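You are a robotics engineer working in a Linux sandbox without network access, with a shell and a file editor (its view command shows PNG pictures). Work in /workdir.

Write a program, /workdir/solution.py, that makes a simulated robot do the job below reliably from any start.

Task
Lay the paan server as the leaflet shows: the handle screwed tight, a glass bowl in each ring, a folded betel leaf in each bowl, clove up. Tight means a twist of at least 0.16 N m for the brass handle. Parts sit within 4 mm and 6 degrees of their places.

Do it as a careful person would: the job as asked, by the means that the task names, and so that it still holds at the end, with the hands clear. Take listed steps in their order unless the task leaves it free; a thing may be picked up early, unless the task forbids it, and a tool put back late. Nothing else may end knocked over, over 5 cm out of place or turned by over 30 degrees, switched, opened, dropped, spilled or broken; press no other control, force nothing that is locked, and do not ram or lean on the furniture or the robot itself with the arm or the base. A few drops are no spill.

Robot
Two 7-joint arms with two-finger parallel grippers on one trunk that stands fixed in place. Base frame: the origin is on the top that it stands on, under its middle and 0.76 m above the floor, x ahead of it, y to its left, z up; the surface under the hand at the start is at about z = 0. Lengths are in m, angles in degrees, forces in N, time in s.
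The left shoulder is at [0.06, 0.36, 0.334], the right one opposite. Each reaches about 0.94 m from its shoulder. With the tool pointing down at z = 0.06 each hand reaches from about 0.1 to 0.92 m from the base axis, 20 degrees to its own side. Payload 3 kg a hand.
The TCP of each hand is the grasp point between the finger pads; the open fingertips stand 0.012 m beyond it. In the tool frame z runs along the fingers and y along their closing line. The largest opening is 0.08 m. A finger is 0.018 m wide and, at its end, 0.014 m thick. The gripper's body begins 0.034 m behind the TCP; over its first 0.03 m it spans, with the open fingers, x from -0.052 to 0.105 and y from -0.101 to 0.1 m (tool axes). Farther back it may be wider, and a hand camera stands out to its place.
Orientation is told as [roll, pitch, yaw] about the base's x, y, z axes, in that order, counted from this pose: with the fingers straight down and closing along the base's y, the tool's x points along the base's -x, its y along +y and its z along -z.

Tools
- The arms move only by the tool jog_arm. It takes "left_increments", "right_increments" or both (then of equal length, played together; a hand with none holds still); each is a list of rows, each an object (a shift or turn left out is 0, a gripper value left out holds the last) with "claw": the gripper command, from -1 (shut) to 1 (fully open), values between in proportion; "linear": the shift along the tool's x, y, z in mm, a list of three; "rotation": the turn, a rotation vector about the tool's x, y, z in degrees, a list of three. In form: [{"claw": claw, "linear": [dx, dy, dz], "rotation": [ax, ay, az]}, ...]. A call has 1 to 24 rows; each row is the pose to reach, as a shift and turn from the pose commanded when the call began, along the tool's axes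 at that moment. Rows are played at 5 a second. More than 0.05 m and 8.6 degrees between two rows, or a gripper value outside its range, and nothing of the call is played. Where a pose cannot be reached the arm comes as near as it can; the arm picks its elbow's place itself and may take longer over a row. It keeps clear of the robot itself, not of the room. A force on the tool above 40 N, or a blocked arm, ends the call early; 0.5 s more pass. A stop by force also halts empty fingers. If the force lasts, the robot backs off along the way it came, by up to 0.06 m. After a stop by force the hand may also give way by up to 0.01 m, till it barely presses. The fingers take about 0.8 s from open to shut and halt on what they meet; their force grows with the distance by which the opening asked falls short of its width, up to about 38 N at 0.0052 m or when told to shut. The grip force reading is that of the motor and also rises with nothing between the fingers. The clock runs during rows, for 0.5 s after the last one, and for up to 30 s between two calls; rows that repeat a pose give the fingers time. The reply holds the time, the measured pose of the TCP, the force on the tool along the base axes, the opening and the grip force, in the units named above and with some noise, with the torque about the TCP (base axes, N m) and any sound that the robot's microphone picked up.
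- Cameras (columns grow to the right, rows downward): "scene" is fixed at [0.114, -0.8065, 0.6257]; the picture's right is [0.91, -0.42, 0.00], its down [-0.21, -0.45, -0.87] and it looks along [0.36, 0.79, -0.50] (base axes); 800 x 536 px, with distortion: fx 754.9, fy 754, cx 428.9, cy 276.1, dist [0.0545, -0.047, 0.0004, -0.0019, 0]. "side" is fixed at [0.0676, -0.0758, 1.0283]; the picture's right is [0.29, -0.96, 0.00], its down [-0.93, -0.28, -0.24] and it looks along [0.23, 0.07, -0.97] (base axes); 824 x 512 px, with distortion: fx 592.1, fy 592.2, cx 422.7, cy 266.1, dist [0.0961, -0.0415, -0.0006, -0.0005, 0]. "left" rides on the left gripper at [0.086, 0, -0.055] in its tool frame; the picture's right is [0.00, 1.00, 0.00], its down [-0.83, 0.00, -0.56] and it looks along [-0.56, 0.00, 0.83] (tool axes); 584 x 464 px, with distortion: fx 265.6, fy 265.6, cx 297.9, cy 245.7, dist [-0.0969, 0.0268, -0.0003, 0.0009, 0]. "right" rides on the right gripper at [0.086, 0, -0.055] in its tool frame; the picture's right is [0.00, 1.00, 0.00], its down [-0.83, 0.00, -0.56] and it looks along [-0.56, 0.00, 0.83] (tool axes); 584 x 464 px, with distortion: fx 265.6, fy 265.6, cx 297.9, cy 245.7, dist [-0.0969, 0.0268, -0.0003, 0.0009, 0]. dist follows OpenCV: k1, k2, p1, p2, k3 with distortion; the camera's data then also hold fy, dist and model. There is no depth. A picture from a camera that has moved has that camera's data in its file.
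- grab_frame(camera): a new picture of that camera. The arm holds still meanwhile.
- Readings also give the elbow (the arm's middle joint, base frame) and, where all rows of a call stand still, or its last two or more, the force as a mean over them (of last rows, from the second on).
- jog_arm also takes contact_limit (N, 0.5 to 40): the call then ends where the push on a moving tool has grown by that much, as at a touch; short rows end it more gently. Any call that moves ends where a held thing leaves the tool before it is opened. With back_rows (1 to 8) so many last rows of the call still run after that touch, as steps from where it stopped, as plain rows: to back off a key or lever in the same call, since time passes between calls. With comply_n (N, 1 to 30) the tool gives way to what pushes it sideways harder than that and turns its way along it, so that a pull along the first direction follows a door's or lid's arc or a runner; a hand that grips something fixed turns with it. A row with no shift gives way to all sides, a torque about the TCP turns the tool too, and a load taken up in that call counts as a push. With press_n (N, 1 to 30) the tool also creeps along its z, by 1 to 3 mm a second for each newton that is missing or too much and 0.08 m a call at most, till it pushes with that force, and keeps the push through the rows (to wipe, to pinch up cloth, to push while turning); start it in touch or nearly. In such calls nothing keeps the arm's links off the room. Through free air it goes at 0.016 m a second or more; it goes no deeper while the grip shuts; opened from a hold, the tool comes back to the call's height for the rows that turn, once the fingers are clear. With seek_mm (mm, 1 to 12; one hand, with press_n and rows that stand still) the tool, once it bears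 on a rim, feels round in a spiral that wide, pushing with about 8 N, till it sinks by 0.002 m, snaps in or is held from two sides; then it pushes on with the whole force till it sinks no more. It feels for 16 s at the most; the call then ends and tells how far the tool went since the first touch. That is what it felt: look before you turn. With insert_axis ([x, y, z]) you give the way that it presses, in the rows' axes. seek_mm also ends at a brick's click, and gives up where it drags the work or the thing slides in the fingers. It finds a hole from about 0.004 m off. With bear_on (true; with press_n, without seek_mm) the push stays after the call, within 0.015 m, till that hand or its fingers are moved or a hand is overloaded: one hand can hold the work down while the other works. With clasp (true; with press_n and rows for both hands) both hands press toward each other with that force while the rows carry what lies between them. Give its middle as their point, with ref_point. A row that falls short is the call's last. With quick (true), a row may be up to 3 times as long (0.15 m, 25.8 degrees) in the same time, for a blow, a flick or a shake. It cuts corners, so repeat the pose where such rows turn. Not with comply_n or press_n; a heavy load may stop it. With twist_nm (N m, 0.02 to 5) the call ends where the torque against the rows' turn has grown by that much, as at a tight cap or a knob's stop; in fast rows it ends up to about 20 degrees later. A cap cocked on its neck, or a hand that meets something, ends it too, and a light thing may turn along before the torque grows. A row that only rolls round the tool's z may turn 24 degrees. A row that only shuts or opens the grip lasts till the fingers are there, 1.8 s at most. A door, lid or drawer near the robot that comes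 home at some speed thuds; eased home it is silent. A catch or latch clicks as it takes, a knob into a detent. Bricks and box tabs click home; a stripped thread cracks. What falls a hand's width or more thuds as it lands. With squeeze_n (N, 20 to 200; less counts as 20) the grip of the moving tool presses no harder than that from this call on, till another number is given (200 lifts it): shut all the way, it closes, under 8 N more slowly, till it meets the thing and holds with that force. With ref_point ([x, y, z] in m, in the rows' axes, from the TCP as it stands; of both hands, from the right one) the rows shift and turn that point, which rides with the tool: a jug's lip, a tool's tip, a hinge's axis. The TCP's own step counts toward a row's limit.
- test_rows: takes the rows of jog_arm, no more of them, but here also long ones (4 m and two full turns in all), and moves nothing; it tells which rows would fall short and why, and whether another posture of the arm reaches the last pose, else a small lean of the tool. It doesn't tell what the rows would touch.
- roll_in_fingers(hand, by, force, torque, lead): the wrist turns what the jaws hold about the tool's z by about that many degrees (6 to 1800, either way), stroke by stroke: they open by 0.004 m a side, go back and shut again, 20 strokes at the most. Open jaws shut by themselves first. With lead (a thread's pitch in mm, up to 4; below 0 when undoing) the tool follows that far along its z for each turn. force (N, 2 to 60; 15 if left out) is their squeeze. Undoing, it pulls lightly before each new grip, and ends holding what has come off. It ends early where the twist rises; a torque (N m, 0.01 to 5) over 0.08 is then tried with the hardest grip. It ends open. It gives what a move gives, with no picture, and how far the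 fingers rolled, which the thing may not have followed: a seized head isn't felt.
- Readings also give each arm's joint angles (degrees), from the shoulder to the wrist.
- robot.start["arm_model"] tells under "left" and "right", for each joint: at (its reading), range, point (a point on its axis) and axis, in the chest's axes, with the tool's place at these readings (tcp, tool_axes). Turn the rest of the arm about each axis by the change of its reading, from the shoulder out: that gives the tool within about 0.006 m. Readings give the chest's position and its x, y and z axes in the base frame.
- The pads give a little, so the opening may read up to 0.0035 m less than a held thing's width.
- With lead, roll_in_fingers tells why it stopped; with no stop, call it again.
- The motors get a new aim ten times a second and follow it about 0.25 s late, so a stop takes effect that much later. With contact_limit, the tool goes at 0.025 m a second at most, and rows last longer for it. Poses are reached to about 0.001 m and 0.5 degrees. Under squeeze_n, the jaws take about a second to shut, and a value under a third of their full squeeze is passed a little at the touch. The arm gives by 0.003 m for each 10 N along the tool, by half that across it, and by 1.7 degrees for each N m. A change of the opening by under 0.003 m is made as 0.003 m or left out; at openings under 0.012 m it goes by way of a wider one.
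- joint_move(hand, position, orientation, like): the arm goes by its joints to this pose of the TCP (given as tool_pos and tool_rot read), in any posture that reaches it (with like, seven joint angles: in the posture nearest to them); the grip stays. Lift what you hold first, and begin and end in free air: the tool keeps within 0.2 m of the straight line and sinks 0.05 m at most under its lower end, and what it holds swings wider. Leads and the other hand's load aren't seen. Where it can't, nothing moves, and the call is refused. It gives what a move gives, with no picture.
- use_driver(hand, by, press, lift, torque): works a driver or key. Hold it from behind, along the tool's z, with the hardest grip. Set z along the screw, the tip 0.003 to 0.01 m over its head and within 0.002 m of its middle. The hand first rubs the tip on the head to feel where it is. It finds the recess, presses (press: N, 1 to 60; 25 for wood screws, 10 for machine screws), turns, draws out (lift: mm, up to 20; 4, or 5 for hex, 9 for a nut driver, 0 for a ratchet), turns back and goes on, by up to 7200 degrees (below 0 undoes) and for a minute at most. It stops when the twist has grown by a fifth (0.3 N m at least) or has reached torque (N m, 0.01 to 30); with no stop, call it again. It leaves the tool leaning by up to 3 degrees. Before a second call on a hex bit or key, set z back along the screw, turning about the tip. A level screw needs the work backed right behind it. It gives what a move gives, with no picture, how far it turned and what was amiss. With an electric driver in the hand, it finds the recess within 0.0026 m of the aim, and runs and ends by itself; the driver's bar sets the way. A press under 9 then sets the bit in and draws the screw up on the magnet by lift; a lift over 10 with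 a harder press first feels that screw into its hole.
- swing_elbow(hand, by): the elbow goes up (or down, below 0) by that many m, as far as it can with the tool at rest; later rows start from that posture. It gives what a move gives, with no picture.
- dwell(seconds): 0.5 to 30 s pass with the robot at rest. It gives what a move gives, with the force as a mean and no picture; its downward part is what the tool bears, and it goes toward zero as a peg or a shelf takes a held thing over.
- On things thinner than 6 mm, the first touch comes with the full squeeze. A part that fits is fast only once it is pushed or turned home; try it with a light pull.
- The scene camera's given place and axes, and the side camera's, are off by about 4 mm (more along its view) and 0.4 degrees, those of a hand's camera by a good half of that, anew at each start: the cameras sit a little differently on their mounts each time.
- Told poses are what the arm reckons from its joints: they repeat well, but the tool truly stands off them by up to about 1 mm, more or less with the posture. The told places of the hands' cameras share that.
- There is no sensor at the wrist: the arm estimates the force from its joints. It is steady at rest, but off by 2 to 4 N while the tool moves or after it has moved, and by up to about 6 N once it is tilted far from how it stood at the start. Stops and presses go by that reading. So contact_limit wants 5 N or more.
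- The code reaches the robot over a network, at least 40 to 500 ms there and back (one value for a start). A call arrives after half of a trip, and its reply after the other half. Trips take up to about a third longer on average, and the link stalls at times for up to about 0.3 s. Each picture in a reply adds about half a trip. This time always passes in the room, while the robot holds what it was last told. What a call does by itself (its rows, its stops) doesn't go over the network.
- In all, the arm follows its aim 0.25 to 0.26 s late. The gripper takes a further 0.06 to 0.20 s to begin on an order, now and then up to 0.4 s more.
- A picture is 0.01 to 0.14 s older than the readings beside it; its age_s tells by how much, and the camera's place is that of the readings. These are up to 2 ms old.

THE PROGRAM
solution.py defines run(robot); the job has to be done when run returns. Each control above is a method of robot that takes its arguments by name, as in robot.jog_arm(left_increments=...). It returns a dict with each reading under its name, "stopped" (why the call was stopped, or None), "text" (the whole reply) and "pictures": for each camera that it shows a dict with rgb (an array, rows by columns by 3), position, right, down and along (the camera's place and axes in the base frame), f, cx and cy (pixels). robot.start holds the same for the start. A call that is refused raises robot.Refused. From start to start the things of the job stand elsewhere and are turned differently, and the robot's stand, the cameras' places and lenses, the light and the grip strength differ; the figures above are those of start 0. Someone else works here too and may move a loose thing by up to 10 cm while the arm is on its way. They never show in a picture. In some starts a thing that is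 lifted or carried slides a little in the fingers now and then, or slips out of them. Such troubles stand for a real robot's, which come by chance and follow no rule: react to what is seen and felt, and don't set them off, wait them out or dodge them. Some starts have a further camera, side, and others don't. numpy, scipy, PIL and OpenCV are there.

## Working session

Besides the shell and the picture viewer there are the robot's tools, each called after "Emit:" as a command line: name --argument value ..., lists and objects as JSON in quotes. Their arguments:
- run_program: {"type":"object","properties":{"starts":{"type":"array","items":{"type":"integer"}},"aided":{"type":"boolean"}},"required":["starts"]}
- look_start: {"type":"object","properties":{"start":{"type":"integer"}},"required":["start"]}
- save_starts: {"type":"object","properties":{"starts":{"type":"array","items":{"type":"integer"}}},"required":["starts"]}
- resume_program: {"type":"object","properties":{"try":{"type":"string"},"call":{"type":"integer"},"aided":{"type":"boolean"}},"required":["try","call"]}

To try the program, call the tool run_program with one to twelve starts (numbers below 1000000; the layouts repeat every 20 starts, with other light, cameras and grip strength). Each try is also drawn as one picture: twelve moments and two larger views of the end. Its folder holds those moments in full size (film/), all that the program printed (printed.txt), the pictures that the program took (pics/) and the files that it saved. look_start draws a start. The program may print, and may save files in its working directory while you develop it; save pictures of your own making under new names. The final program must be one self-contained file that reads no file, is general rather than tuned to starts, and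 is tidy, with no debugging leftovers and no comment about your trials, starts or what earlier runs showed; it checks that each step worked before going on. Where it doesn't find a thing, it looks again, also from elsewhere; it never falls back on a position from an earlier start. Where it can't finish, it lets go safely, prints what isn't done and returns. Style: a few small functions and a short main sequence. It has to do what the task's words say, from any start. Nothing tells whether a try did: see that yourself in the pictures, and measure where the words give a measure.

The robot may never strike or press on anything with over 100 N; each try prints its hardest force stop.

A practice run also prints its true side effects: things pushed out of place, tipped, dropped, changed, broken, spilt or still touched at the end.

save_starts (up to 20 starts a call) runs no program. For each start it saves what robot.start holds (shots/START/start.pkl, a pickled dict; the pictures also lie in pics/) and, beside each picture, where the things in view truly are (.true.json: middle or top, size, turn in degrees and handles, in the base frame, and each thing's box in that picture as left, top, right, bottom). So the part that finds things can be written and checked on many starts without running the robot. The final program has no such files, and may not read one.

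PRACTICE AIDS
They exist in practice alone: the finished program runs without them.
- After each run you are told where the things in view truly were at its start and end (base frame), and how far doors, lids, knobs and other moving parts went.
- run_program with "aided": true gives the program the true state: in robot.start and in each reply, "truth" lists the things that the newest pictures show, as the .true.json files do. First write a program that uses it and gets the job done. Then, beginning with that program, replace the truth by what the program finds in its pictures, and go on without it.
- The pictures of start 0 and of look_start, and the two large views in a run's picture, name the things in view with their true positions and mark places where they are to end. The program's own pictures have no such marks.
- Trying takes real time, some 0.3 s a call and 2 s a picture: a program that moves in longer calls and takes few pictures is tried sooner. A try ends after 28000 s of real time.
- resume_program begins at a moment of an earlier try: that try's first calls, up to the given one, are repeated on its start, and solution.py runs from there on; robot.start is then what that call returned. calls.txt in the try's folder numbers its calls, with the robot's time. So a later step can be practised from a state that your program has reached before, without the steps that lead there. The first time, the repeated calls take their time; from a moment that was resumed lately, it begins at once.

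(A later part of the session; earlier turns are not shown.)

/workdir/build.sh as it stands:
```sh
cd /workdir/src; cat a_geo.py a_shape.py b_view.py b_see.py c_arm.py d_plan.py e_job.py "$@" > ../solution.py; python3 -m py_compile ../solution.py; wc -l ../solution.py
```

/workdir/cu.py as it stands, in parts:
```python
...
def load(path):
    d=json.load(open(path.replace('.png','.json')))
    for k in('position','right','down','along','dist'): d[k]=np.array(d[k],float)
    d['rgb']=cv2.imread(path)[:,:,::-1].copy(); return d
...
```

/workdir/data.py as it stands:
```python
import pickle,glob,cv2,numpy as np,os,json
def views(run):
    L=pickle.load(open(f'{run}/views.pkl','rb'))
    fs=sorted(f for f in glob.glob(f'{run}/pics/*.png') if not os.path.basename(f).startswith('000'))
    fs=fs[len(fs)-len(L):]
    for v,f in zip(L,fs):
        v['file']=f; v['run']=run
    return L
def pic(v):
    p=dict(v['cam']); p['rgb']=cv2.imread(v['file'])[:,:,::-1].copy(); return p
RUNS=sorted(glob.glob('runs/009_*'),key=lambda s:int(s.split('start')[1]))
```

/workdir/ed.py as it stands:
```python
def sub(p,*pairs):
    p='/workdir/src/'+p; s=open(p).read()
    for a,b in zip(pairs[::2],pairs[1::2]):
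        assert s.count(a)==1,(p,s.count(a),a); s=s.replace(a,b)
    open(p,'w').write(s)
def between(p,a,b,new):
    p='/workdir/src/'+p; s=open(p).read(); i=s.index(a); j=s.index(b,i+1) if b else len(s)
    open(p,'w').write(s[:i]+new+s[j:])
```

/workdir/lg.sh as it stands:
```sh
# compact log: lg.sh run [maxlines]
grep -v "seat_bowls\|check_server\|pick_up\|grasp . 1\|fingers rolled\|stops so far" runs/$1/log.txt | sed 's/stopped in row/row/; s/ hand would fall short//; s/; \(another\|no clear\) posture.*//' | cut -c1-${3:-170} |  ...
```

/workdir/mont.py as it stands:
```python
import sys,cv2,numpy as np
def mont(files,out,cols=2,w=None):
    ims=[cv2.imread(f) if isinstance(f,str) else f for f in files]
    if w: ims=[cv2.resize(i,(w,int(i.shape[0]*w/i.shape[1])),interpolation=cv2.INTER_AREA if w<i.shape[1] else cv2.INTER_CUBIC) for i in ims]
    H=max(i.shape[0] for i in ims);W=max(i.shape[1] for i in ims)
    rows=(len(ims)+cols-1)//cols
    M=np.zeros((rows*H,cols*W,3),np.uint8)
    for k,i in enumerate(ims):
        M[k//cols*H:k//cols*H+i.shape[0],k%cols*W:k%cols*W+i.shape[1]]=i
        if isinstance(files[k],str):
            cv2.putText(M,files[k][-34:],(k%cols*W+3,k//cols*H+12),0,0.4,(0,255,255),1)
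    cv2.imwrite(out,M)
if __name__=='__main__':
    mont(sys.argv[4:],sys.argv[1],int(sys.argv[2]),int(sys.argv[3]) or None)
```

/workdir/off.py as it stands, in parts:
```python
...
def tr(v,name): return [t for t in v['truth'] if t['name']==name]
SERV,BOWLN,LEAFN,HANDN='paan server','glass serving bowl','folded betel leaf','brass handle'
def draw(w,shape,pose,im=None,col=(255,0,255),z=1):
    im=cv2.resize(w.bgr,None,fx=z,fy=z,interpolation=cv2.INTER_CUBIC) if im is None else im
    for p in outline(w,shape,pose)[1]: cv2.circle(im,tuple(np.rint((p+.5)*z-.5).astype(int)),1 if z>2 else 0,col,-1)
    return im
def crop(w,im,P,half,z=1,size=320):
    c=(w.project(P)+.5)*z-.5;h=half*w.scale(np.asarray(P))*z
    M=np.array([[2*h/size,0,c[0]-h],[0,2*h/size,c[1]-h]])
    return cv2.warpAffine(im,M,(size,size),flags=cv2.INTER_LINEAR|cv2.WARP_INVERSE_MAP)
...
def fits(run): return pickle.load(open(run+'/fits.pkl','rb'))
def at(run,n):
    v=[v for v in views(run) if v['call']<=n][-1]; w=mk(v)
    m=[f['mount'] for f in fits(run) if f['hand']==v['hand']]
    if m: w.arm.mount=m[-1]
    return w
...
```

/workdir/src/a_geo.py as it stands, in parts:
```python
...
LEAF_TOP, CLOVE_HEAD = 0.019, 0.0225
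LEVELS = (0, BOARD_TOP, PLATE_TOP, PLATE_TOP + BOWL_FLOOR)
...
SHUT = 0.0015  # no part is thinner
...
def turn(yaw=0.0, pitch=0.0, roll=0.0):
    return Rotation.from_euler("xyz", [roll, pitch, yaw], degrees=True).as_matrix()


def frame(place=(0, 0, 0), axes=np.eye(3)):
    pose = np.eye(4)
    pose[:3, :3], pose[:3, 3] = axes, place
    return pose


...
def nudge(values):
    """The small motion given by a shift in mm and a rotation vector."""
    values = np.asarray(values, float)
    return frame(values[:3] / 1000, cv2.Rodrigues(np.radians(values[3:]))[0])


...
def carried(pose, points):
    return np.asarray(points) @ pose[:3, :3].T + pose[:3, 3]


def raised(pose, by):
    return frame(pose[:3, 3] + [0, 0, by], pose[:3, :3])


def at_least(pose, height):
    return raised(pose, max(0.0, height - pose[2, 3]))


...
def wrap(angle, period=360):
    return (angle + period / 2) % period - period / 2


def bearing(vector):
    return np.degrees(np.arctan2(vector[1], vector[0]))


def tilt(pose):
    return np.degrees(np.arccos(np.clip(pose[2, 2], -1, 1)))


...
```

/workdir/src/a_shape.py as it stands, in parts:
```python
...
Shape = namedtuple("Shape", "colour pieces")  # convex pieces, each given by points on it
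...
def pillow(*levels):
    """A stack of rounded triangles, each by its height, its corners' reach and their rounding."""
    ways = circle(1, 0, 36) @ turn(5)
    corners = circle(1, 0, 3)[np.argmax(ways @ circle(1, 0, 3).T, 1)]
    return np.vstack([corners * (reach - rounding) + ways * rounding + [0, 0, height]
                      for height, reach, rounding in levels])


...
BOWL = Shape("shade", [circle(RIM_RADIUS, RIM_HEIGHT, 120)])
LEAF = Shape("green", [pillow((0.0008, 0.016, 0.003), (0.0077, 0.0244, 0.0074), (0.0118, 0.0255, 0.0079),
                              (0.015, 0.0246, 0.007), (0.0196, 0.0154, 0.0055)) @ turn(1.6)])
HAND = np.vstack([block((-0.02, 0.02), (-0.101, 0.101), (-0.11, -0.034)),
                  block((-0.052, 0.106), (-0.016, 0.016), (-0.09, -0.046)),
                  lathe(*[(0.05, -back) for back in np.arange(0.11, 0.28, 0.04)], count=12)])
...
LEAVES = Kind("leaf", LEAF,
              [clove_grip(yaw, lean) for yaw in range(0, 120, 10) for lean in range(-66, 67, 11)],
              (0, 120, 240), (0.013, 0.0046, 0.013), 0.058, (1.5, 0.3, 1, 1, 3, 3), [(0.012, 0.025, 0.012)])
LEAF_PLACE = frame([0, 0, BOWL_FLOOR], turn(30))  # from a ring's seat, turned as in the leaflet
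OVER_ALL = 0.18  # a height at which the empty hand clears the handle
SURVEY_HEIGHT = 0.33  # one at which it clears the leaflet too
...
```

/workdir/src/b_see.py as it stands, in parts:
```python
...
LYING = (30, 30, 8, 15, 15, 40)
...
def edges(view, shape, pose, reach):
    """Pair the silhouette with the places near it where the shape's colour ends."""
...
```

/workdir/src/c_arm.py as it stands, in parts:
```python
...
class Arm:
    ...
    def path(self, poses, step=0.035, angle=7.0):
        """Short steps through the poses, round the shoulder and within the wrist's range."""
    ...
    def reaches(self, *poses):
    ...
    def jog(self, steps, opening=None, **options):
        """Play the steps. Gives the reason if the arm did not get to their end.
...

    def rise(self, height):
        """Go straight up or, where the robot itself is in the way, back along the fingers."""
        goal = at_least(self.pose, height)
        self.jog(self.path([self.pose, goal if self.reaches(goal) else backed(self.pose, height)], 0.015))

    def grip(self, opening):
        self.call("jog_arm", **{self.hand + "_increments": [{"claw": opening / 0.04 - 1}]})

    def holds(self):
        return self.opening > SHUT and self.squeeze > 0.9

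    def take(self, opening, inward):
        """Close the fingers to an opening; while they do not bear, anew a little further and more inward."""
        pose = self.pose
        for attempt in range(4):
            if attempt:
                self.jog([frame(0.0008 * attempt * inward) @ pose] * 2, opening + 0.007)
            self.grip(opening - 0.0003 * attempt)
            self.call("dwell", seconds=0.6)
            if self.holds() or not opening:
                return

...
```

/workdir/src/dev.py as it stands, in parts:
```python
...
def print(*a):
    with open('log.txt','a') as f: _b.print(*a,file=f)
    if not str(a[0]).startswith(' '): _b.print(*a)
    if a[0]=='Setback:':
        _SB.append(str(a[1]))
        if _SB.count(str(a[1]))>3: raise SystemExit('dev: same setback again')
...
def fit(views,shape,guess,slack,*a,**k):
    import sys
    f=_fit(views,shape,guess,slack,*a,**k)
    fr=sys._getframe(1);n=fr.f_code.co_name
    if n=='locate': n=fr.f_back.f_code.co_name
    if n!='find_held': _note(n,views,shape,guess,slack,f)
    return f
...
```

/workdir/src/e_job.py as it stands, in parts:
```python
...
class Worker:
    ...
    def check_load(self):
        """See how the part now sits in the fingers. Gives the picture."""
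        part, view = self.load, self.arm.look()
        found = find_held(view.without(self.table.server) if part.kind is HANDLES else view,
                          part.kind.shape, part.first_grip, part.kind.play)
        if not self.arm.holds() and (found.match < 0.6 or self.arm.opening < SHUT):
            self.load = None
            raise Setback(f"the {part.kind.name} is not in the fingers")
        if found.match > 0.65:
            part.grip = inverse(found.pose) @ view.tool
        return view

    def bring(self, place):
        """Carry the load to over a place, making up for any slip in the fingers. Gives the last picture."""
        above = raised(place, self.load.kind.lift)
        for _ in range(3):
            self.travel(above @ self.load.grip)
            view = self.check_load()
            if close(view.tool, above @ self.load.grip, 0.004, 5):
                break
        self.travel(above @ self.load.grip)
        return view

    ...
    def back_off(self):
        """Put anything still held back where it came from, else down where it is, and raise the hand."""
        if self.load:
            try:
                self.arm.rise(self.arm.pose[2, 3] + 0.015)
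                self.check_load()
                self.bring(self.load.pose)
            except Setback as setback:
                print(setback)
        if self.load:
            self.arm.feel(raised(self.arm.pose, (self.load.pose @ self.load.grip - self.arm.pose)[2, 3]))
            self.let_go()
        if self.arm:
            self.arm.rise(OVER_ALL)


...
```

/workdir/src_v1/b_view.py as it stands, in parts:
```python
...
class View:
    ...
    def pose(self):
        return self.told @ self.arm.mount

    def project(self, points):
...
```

```bash
cd /workdir; sh lg.sh $(ls runs | tail -1) 70
```

```text
 fit 21 calibrate l 5 m0.68 server [294   3   0] t0.0 err [-0.5 -0.6 -0.1] T0
 fit 41 calibrate r 5 m0.65 server [294   4   0] t0.1 err [-0.4 -0.1 -0.4] T0
 survey 41 10.2s stand 0.498 cups 3 [('h', 294, 4, 21, 1), ('l', 347, -213, 10, 1), ('l', 270, -201, 9, 2), ('l', 150, -245, 9, 37), ('b', 262, -50, 16, 0), ('b', 356, 4,
 fit 59 lay_leaf l 2 m0.83 leaf [ 150 -245    8] t39.2 err [-1.2  0.4  1.6] T32 y1.7
 clove 59 True yaw 78.6 leaf [ 150 -245    8] t39.2 err [-1.2  0.4  1.6] T32 y1.7
 fit 64 grasp l 3 m0.64 leaf [ 151 -246    7] t38.6 err [-0.8 -0.4  0.6] T32 y1.9
Setback: the leaf is not where it was expected
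   test: left: row 1 (row 1: the arm would meet the other arm; short by 0.132 m and 0.0 degrees
   call 68 t 394.3 ['left hand out of reach, approached as far as the arm can: row 5 (row 5: the arm would meet the other arm; short by 0.004 m and 0.0 degrees)']
 survey 85 8.6s stand 0.498 cups 3 [('h', 294, 4, 21, 0), ('l', 347, -213, 9, 0), ('l', 270, -202, 9, 2), ('l', 150, -246, 7, 37), ('b', 263, -50, 16, 0), ('b', 260, 56, 
 fit 103 lay_leaf l 2 m0.82 leaf [ 150 -245    8] t39.3 err [-1.1  0.2  1.5] T32 y1.7
 clove 103 True yaw 81.7 leaf [ 150 -245    8] t39.3 err [-1.1  0.2  1.5] T32 y1.7
 fit 108 grasp l 3 m0.73 leaf [ 151 -245    8] t39.8 err [-1.   0.2  1.1] T32 y2.2
Setback: the leaf is not where it was expected
   test: left: row 1 (row 1: the arm would meet the other arm; short by 0.137 m and 0.0 degrees
   call 112 t 470.8 ['left hand out of reach, approached as far as the arm can: row 3 (row 3: the arm would meet the other arm; short by 0.014 m and 0.0 degrees)']
   test: left: row 1 (row 1: the arm would meet the other arm; short by 0.038 m and 0.0 degrees
   test: left: row 1 (row 1: the arm would meet the other arm; short by 0.061 m and 0.0 degrees
   test: left: row 1 (row 1: the arm would meet the other arm; short by 0.083 m and 0.0 degrees
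   test: left: row 1 (row 1: the arm would meet the other arm; short by 0.105 m and 0.0 degrees
   test: left: row 1 (row 1: the arm would meet the other arm; short by 0.128 m and 0.0 degrees
   test: left: row 1, 2, 3 (row 1: the arm would meet the other arm; short by 0.075 m and 0.0 degrees
Setback: there is no clear way for the left hand
   test: left: row 1 (row 1: the arm would meet the other arm; short by 0.124 m and 0.0 degrees
   call 120 t 473.3 ['left hand out of reach, approached as far as the arm can: row 1 (row 1: the arm would meet the other arm; short by 0.013 m and 0.0 degrees)']
   test: left: row 1 (row 1: the arm would meet the other arm; short by 0.037 m and 0.0 degrees
   test: left: row 1 (row 1: the arm would meet the other arm; short by 0.06 m and 0.0 degrees
   test: left: row 1 (row 1: the arm would meet the other arm; short by 0.082 m and 0.0 degrees
   test: left: row 1 (row 1: the arm would meet the other arm; short by 0.105 m and 0.0 degrees
   test: left: row 1 (row 1: the arm would meet the other arm; short by 0.127 m and 0.0 degrees
   test: left: row 1 (row 1: the arm would meet the other arm; short by 0.149 m and 0.0 degrees
Setback: there is no clear way for the left hand
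   test: left: row 1 (row 1: the arm would meet the other arm; short by 0.124 m and 0.0 degrees
   call 128 t 475.8 ['left hand out of reach, approached as far as the arm can: row 1 (row 1: the arm would meet the other arm; short by 0.014 m and 0.0 degrees)']
   test: left: row 1 (row 1: the arm would meet the other arm; short by 0.037 m and 0.0 degrees
   test: left: row 1 (row 1: the arm would meet the other arm; short by 0.06 m and 0.0 degrees
   test: left: row 1 (row 1: the arm would meet the other arm; short by 0.082 m and 0.0 degrees
   test: left: row 1 (row 1: the arm would meet the other arm; short by 0.105 m and 0.0 degrees
   test: left: row 1 (row 1: the arm would meet the other arm; short by 0.127 m and 0.0 degrees
   test: left: row 1, 2 (row 1: the arm would meet the other arm; short by 0.149 m and 0.0 degrees
Setback: there is no clear way for the left hand
   test: left: row 1 (row 1: the arm would meet the other arm; short by 0.124 m and 0.0 degrees
   call 136 t 478.2 ['left hand out of reach, approached as far as the arm can: row 1 (row 1: the arm would meet the other arm; short by 0.014 m and 0.0 degrees)']
   test: left: row 1 (row 1: the arm would meet the other arm; short by 0.037 m and 0.0 degrees
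   test: left: row 1 (row 1: the arm would meet the other arm; short by 0.06 m and 0.0 degrees
   test: left: row 1 (row 1: the arm would meet the other arm; short by 0.082 m and 0.0 degrees
   test: left: row 1 (row 1: the arm would meet the other arm; short by 0.105 m and 0.0 degrees
   test: left: row 1 (row 1: the arm would meet the other arm; short by 0.127 m and 0.0 degrees
   test: left: row 1, 2 (row 1: the arm would meet the other arm; short by 0.149 m and 0.0 degrees
Setback: there is no clear way for the left hand
```

```bash
cd /workdir; grep "fit 64\|fit 108" runs/020_start26/log.txt; python3 - <<'EOF'
from off import *
run='runs/020_start26';o=[]
for n in (64,108):
    P0=[f for f in fits(run) if f['n']==n][1]['pose'];w=at(run,n);print(w.tool)
    o.append(crop(w,draw(w,LEAF,P0,z=4),P0[:3,3]+[0,0,.012],0.045,4,464))
cv2.imwrite('v/a.png',np.hstack(o+[w.bgr]))
EOF
```

```text
 fit 64 grasp l 1 m0.62 leaf [ 152 -246    6] t34.9 err [0.1 0.4 0.4] T32 y2.5
 fit 64 grasp l 3 m0.64 leaf [ 151 -246    7] t38.6 err [-0.8 -0.4  0.6] T32 y1.9
 fit 64 grasp l 1 m0.32 leaf [ 151 -246    7] t38.6 err [-0.6 -0.3  0.5] T32 y2.0
 fit 108 grasp l 1 m0.72 leaf [ 151 -248    3] t44.2 err [-2.1 -3.3 -3.7] T32 y3.2
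 fit 108 grasp l 3 m0.73 leaf [ 151 -245    8] t39.8 err [-1.   0.2  1.1] T32 y2.2
 fit 108 grasp l 1 m0.40 leaf [ 151 -245    8] t39.8 err [-0.9  0.1  1.1] T32 y2.2
[[ 0.44  0.76 -0.47  0.15]
 [ 0.76 -0.6  -0.25 -0.26]
 [-0.47 -0.25 -0.84  0.08]
 [ 0.    0.    0.    1.  ]]
[[ 0.38  0.85 -0.36  0.15]
 [ 0.8  -0.5  -0.33 -0.26]
 [-0.46 -0.16 -0.87  0.08]
 [ 0.    0.    0.    1.  ]]
```

View /workdir/v/a.png

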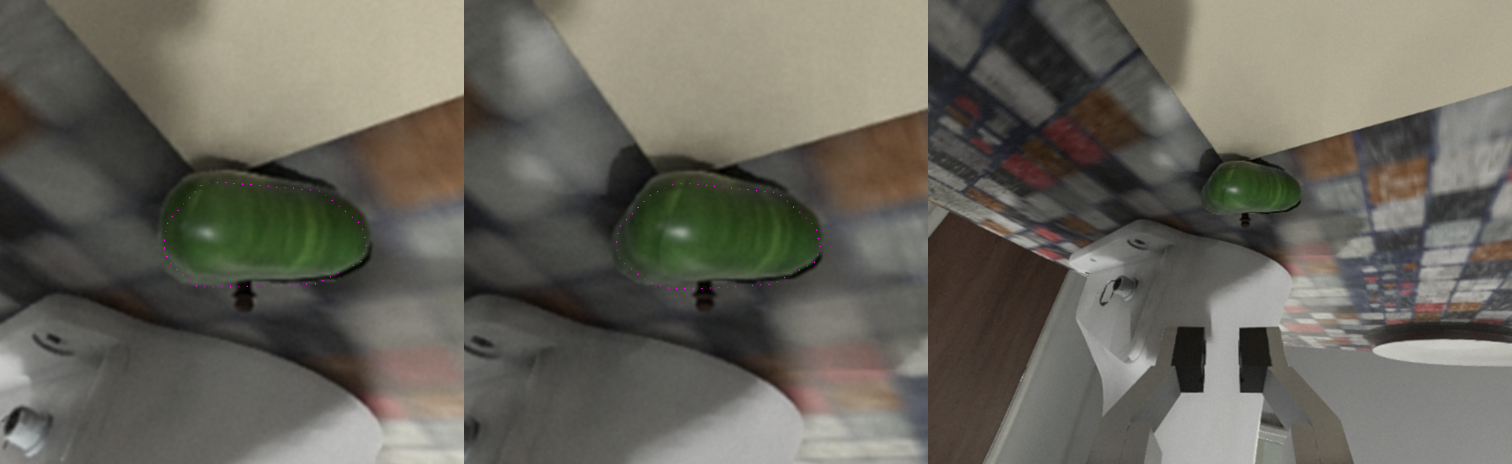

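```bash
cd /workdir; cat > shp2.py <<'EOF'
from off import *
sets=[]
for run in ('020_start26','019_start26','016_start30','016_start32','016_start33','016_start26'):
    run='runs/'+run;F=fits(run);V=views(run);seen=[]
    for i,f in enumerate(F):
        if f['who']!='lay_leaf' or f['nv']<2: continue
        g=next((x for x in F[i+1:i+4] if x['who']=='grasp' and x['nv']==3),None)
        key=(round(f['pose'][0,3],2),bool(g))
        if key in seen and '020' not in run: continue
        seen.append(key)
        calls=[v['call'] for v in V if v['call']<=f['n']][-2:]+([g['n']] if g else [])
        W=[at(run,c) for c in calls];P=(g or f)['pose']
        t=min(tr(W[0].v,LEAFN),key=lambda t:np.linalg.norm(t['centre'][:2]-P[:2,3]))
        if np.linalg.norm(t['centre'][:2]-P[:2,3])>0.015 or (g or f)['match']<0.6: continue
        if t['tilt']==0: P=frame([*P[:2,3],min(LEVELS,key=lambda h:abs(h+.012-t['centre'][2]))],turn(bearing(P[:,0])))
        sets.append([W,P,t])
print(len(sets),[s[2]['tilt'] for s in sets])
L0=np.array([(0.0,0.017,0.005),(0.0035,0.0225,0.007),(0.0077,0.0248,0.0076),(0.0118,0.0255,0.0079),(0.0155,0.024,0.007),(0.0192,0.016,0.0055)])*1000
def shape(x): return Shape('green',[pillow(*(L0+x.reshape(-1,3))/1000)@turn(1.6)])
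n=L0.size;x=np.zeros(n+7*len(sets))
for it,reach in enumerate((0.003,0.002,0.001,0.0005)):
    S=shape(x[:n]);E=[[edges(w,S,P@nudge(x[n+7*i:n+7*i+6]),reach) for w in W] for i,(W,P,t) in enumerate(sets)]
    def res(x,parts=False):
        pts=shape(x[:n]).pieces[0];o=[x[:n]/np.tile([1,2,1.5],len(L0))*2]
        for i,(W,P,t) in enumerate(sets):
            d=x[n+7*i:n+7*i+7];Q=P@nudge(d[:6]);r=[]
            for w,(_,px,out,ok) in zip(W,E[i]):
                r.append(((w.project(carried(Q,pts))@out[ok].T).max(0)-(px[ok]*out[ok]).sum(1))-d[6])
            r.append([d[6]*8]+(list(d[2:5]*[6,3,3]) if t['tilt']==0 else [(tilt(Q)-t['tilt'])*2]))
            o.append(np.concatenate(r))
        return o if parts else np.concatenate(o)
    o=res(x,True);sp=np.zeros((sum(map(len,o)),len(x)),bool);sp[:,:n]=1;k=n
    for i,r in enumerate(o[1:]): sp[k:k+len(r),n+7*i:n+7*i+7]=1;k+=len(r)
    s=least_squares(res,x,loss='soft_l1',jac_sparsity=sp,diff_step=None,max_nfev=15);x=s.x;print(it,s.cost,np.median(abs(s.fun)))
print(((L0+x[:n].reshape(-1,3))/1000).round(4).tolist())
S=shape(x[:n])
for i,(W,P,t) in enumerate(sets):
    o='T%d off %.2f'%(t['tilt'],x[n+7*i+6])
    for sh in (LEAF,S):
        f=fit(W,sh,P,LYING);g=fit(W[-1:],sh,f.pose,[.5]*6); o+=' | m%.2f %.2f t%.1f z%.1f y%.1f clove %s'%(f.match,g.match,tilt(f.pose),f.pose[2,3]*1000,wrap(bearing(f.pose[:,0])-t['yaw'],120),(carried(f.pose,[0,0,CLOVE_HEAD])*1000).round(1))
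    print(o)
EOF
time python3 shp2.py
```

```text
18 [32, 32, 32, 0, 0, 34, 0, 0, 34, 31, 0, 0, 24, 0, 0, 0, 0, 32]
0 744.1416772806438 0.37572015506986245
1 678.9717725938153 0.36774581994731337
2 593.7529347551359 0.3616525281521563
3 535.0335901963024 0.35676634385732253
[[0.0037, 0.0172, 0.0049], [0.0052, 0.0219, 0.0067], [0.0087, 0.025, 0.0074], [0.0121, 0.0253, 0.0083], [0.0153, 0.0246, 0.0075], [0.0183, 0.02, 0.0046]]
T32 off -0.08 | m0.66 0.37 t38.5 z6.5 y-0.1 clove [ 146.  -259.2   24.1] | m0.88 0.78 t31.8 z5.2 y-0.2 clove [ 146.5 -257.9   24.3]
T32 off -0.11 | m0.73 0.43 t39.8 z7.7 y2.4 clove [ 146.  -258.5   24.9] | m0.84 0.78 t32.5 z5.8 y1.7 clove [ 146.5 -257.5   24.8]
T32 off -0.07 | m0.79 0.80 t39.6 z7.0 y1.7 clove [ 145.9 -258.9   24.3] | m0.90 0.88 t33.0 z5.0 y1.0 clove [ 146.5 -258.1   23.9]
T0 off 0.09 | m0.98 0.97 t0.3 z9.2 y0.1 clove [ 269.8 -202.5   31.7] | m0.98 0.93 t1.3 z8.9 y0.4 clove [ 269.6 -202.7   31.4]
T0 off 0.03 | m0.98 0.95 t2.5 z10.2 y0.1 clove [ 346.9 -213.1   32.7] | m0.99 0.95 t2.1 z9.9 y0.0 clove [ 346.9 -213.2   32.4]
T34 off 0.03 | m0.97 0.93 t35.1 z5.8 y-3.0 clove [179.    1.5  24.2] | m0.97 0.93 t35.3 z5.5 y-2.9 clove [179.1   1.5  23.9]
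T0 off -0.01 | m0.96 1.00 t4.3 z8.4 y0.3 clove [198.5 -77.1  30.8] | m0.97 0.98 t3.5 z8.1 y0.2 clove [198.4 -76.9  30.5]
T0 off 0.04 | m1.00 1.00 t1.5 z7.5 y0.1 clove [308.7 -19.   30. ] | m0.99 0.98 t0.8 z7.1 y0.0 clove [308.5 -18.9  29.6]
T34 off 0.08 | m0.90 0.75 t33.3 z6.1 y-8.6 clove [179.4   1.3  24.9] | m0.95 0.90 t32.6 z5.4 y-8.2 clove [179.7   1.2  24.4]
T31 off -0.07 | m0.96 0.95 t31.4 z5.1 y-4.5 clove [ 180.1 -139.3   24.3] | m0.98 0.97 t32.2 z5.1 y-4.5 clove [ 180.  -139.4   24.1]
T0 off 0.04 | m1.00 1.00 t2.9 z7.1 y0.7 clove [ 266.2 -120.2   29.5] | m1.00 1.00 t1.9 z6.5 y0.7 clove [ 266.3 -120.4   29. ]
T0 off 0.05 | m1.00 1.00 t2.5 z7.6 y0.3 clove [ 351.2 -137.1   30.1] | m1.00 1.00 t1.1 z7.1 y0.3 clove [ 351.3 -137.4   29.6]
T24 off -0.10 | m0.98 0.97 t22.7 z5.1 y1.0 clove [ 136.7 -252.1   25.9] | m0.98 0.97 t23.7 z4.8 y1.3 clove [ 136.6 -252.3   25.4]
T0 off 0.19 | m0.98 0.95 t2.3 z9.1 y-0.2 clove [ 324.6 -191.1   31.6] | m0.98 1.00 t3.3 z8.6 y-0.2 clove [ 324.6 -190.9   31.1]
T0 off -0.35 | m0.88 0.75 t2.2 z-0.1 y-1.3 clove [436.4 -50.1  22.4] | m0.94 0.92 t2.9 z-0.5 y-1.4 clove [436.7 -50.1  22. ]
T0 off 0.40 | m1.00 1.00 t1.2 z9.1 y0.2 clove [ 269.8 -202.    31.5] | m0.99 1.00 t1.2 z8.7 y0.1 clove [ 269.7 -202.1   31.2]
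T0 off 0.24 | m0.95 0.85 t0.4 z8.6 y-0.2 clove [ 346.9 -213.6   31.1] | m0.95 0.85 t2.0 z8.6 y0.2 clove [ 346.5 -213.8   31.1]
T32 off -0.24 | m0.73 0.92 t38.0 z7.9 y-0.2 clove [ 146.3 -256.8   25.6] | m0.74 0.92 t35.4 z6.6 y-0.6 clove [ 146.4 -256.7   25. ]
real	0m15.992s
user	0m15.547s
sys	0m0.477s
```

```bash
cd /workdir; python3 - <<'EOF'
from ed import *
between('a_shape.py','LEAF = Shape(','HAND = np','''LEAF = Shape("green", [pillow(
    (0.0037, 0.0172, 0.0049), (0.0052, 0.0219, 0.0067), (0.0087, 0.025, 0.0074),
    (0.0121, 0.0253, 0.0083), (0.0153, 0.0246, 0.0075), (0.0183, 0.02, 0.0046)) @ turn(1.6)])
''')
between('c_arm.py','    def rise(self, height):','    def grip(self','''    def rise(self, height):
        """Go straight up or, where the robot itself is in the way, by a step forward."""
        low = at_least(self.pose, min(height, 0.11))
        corners = [frame([ahead, 0, 0]) @ low for ahead in (0, 0.05, 0.1)]
        ways = [[low, corner, at_least(corner, height)] for corner in corners]
        way = next((way for way in ways if self.reaches(*way)), ways[0])
        self.jog(self.path([self.pose, *way], 0.015))

''')
sub('e_job.py','''        if self.arm:
            self.arm.rise(OVER_ALL)''','''        if self.arm:
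            self.arm.rise(SURVEY_HEIGHT)''')
EOF
sh build.sh dev.py res.py
```

```text
1280 ../solution.py
```

Emit:
resume_program --try "runs/016_start26" --call 112 --aided true

```text
start 26: the program ran to its end; ended at 642 s after 229 calls; force stops 0; side effects: none; picture: runs/021_start26/film.png
truly, at the start (base frame, m): paan server middle [0.295, 0.004, 0.016], turned -89.0 degrees; glass serving bowl middle [0.187, 0.2, 0.035], turned -90.0 degrees; folded betel leaf middle [0.152, -0.255, 0.015], turned -40.0 degrees; glass serving bowl middle [0.305, 0.2, 0.035], turned -50.0 degrees; folded betel leaf middle [0.27, -0.198, 0.02], turned 86.0 degrees; glass serving bowl middle [0.423, 0.2, 0.035], turned -10.0 degrees; folded betel leaf middle [0.351, -0.215, 0.02], turned -28.0 degrees; brass handle middle [0.42, -0.188, 0.071], turned -90.0 degrees; leaflet middle [0.593, -0.03, 0.133], turned -90.0 degrees; lid middle [0.55, -0.43, 0.093], turned -102.0 degrees; lid middle [0.51, -0.6, 0.059], turned -12.0 degrees; steel cup of cardamom pods middle [0.365, -0.385, 0.02], turned -90.0 degrees; honey jar middle [0.55, -0.43, 0.048], turned -102.0 degrees; food box middle [0.51, -0.6, 0.03], turned -12.0 degrees; side plate middle [0.26, -0.585, 0.01], turned -90.0 degrees; steel cup of rock sugar middle [0.42, -0.305, 0.02], turned -90.0 degrees
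truly, at the end (base frame, m): paan server middle [0.294, 0.004, 0.016], turned -89.0 degrees; glass serving bowl middle [0.263, -0.05, 0.043], turned -178.0 degrees; folded betel leaf middle [0.357, 0.0, 0.033], turned -92.0 degrees; glass serving bowl middle [0.356, 0.004, 0.043], turned -64.0 degrees; folded betel leaf middle [0.257, 0.062, 0.033], turned 151.0 degrees; glass serving bowl middle [0.26, 0.056, 0.043], turned -9.0 degrees; folded betel leaf middle [0.266, -0.046, 0.033], turned 31.0 degrees; brass handle middle [0.294, 0.004, 0.082], turned -50.0 degrees; lid middle [0.51, -0.6, 0.059], turned -12.0 degrees; side plate middle [0.26, -0.585, 0.01], turned -90.0 degrees; napkin middle [0.26, 0.635, 0.002], its own corners [[0.183, 0.703, 0.001], [0.182, 0.697, 0.002], [0.187, 0.698, 0.003], [0.189, 0.7, 0.004]], 27% lying open; food box middle [0.51, -0.6, 0.03], turned -12.0 degrees; lid middle [0.55, -0.43, 0.093], turned -102.0 degrees; fresh betel leaf middle [0.349, 0.444, 0.005], its own corners [[0.291, 0.461, 0.004], [0.306, 0.402, 0.006], [0.362, 0.412, 0.005], [0.345, 0.479, 0.004]], 100% lying open; steel thali middle [0.32, 0.41, 0.012], turned -90.0 degrees; steel cup of cardamom pods middle [0.365, -0.385, 0.02], turned -90.0 degrees
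Setback: neither hand can get the leaf to its place
The server is laid.
END calls 229 pics 46 clock 641.5 real 508
```

```bash
cd /workdir; sh lg.sh $(ls runs | tail -1) 70
```

```text
 fit 21 calibrate l 5 m0.69 server [293   3   0] t0.1 err [-0.6 -0.5 -0. ] T0
 fit 39 calibrate r 5 m0.66 server [293   4   0] t0.1 err [-0.6  0.1 -0.5] T0
 survey 39 8.7s stand 0.498 cups 3 [('h', 293, 4, 22, 1), ('l', 346, -213, 9, 4), ('l', 270, -201, 9, 2), ('l', 150, -246, 6, 33), ('b', 262, -50, 16, 0), ('b', 356, 4, 1
 fit 57 lay_leaf l 2 m0.92 leaf [ 150 -246    5] t32.7 err [-1.1 -0.2 -0.4] T32 y1.3
 clove 57 True yaw 78.2 leaf [ 150 -246    5] t32.7 err [-1.1 -0.2 -0.4] T32 y1.3
   test: left: row 5 (row 5: the arm would meet the robot's body; short by 0.085 m and 0.0 degrees
   test: left: row 5 (row 5: the arm would meet the robot's body; short by 0.085 m and 0.0 degrees
   test: left: row 6 (row 6: the arm would meet the robot's body; short by 0.085 m and 0.0 degrees
Setback: neither hand can get the leaf to its place
 survey 79 7.1s stand 0.498 cups 3 [('h', 294, 4, 21, 0), ('l', 347, -212, 10, 3), ('l', 270, -201, 9, 3), ('l', 150, -246, 7, 33), ('b', 262, -50, 16, 0), ('b', 260, 56,
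 fit 97 lay_leaf l 2 m0.92 leaf [ 149 -246    5] t32.6 err [-1.1  0.2 -0.1] T32 y2.2
 clove 97 True yaw 78.6 leaf [ 149 -246    5] t32.6 err [-1.1  0.2 -0.1] T32 y2.2
 fit 102 grasp l 3 m0.86 leaf [ 150 -246    5] t32.0 err [-0.9 -0.2 -0.5] T32 y2.5
 grip 105 l 0.0046 -> 0.0047 2.1 [ 0.1489 -0.2606  0.0346] [-15.3, -25.4, -120.8] [0.8, 0.0, 2.2]
 fit 108 held l 1 m0.37 leaf [ 150 -246   36] t32.2 err [-0.2 -0.1  0.2] T33 y3.0
 fit 112 held l 1 m0.58 leaf [355   5  88] t24.7 err [-1.7  0.5  0.1] T26 y2.4
 grip 115 l 0.013 -> 0.0127 0.0 [0.3457 0.0052 0.0604] [-0.1, -29.3, -179.2] [0.1, -1.8, 2.7]
 fit 125 lay_leaf l 2 m1.00 leaf [ 270 -202    9] t3.9 err [-0.1 -0.5  1.4] T0 y0.1
 clove 125 True yaw 86.1 leaf [ 270 -202    9] t3.9 err [-0.1 -0.5  1.4] T0 y0.1
 fit 130 grasp l 3 m0.98 leaf [ 270 -203    8] t0.0 err [-0.  -0.8  0.5] T0 y-0.2
 grip 133 l 0.0046 -> 0.0044 1.9 [ 0.2695 -0.2031  0.04  ] [-0.3, 0.3, -74.1] [0.1, 0.6, 1.2]
 fit 136 held l 1 m0.75 leaf [ 269 -202   39] t4.9 err [-0.6 -0.8  1.5] T0 y2.8
 fit 140 held l 1 m0.75 leaf [260  58  80] t0.4 err [ 0.5 -0.1  1.1] T5 y3.1
 grip 144 l 0.013 -> 0.0135 0.1 [0.2589 0.057  0.0536] [0.4, -4.3, -12.3] [0.4, 0.2, 0.6]
 fit 154 lay_leaf l 2 m1.00 leaf [ 347 -213   10] t0.6 err [-0.9 -0.2  2.7] T0 y-0.2
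 clove 154 True yaw 91.8 leaf [ 347 -213   10] t0.6 err [-0.9 -0.2  2.7] T0 y-0.2
 fit 159 grasp l 3 m0.98 leaf [ 346 -214    8] t0.0 err [-1.2 -0.5  0.5] T0 y-0.4
 grip 162 l 0.0046 -> 0.0044 2.0 [ 0.3462 -0.2134  0.0396] [-0.2, 0.4, -138.6] [0.4, 0.1, 0.0]
 fit 165 held l 1 m0.91 leaf [ 345 -213   38] t0.5 err [-1.9 -1.3 -0.3] T0 y-1.5
 fit 169 held l 1 m0.73 leaf [261 -50  81] t0.7 err [ 0.2 -1.9  0.5] T1 y0.3
 grip 173 l 0.013 -> 0.0125 0.0 [ 0.2616 -0.0502  0.0532] [0.1, 0.3, -79.3] [-0.6, 1.3, 0.2]
 clove 182 True yaw 28.4 leaf [357   4  21] t2.5 err [-0.2 -0.8  0.5] T0 y0.4
 clove 190 True yaw 27.8 leaf [260  56  22] t3.6 err [-0.2 -0.3  2. ] T0 y-0.2
 fit 195 grasp l 3 m0.93 leaf [260  57  22] t0.0 err [-0.4 -0.3  1.5] T0 y0.3
 grip 198 l 0.0046 -> 0.0049 1.3 [0.2589 0.057  0.053 ] [0.0, 0.2, -101.7] [0.3, -0.8, 1.4]
 fit 201 held l 1 m0.35 leaf [259  57  26] t0.4 err [-0.4 -0.5  0.8] T0 y-0.0
 fit 204 held l 1 m0.85 leaf [259  56  80] t1.1 err [-0.  -2.2  0.3] T1 y0.1
 grip 208 l 0.013 -> 0.0127 0.1 [0.2598 0.0591 0.0541] [0.4, 0.8, -99.1] [0.4, 0.4, 0.2]
 clove 217 True yaw 31.0 leaf [260  59  22] t2.6 err [-0.1 -0.9  2. ] T0 y0.0
 clove 225 True yaw 30.7 leaf [261 -49  22] t3.3 err [-1.  -1.   1.4] T0 y-0.2
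The server is laid.
END calls 229 pics 46 clock 641.5 real 508
```

```bash
cd /workdir; python3 - <<'EOF'
from ed import *
sub('e_job.py','raised(place, self.load.kind.lift)','raised(place, self.load.lift)',
'''        if found.match > 0.65:
            part.grip''','''        if found.match > 0.65 and part.kind is not LEAVES:  # a clove has no room to slide
            part.grip''')
sub('c_arm.py','''    def holds(self):
        return self.opening > SHUT and self.squeeze > 0.9''','''    def holds(self, force=0.8):
        return self.opening > SHUT and self.squeeze > force''','if self.holds() or not opening','if self.holds(1.4) or not opening')
sub('a_shape.py','(0.013, 0.0046, 0.013)','(0.013, 0.0045, 0.013)')
EOF
sh build.sh dev.py
```

```text
1277 ../solution.py
```

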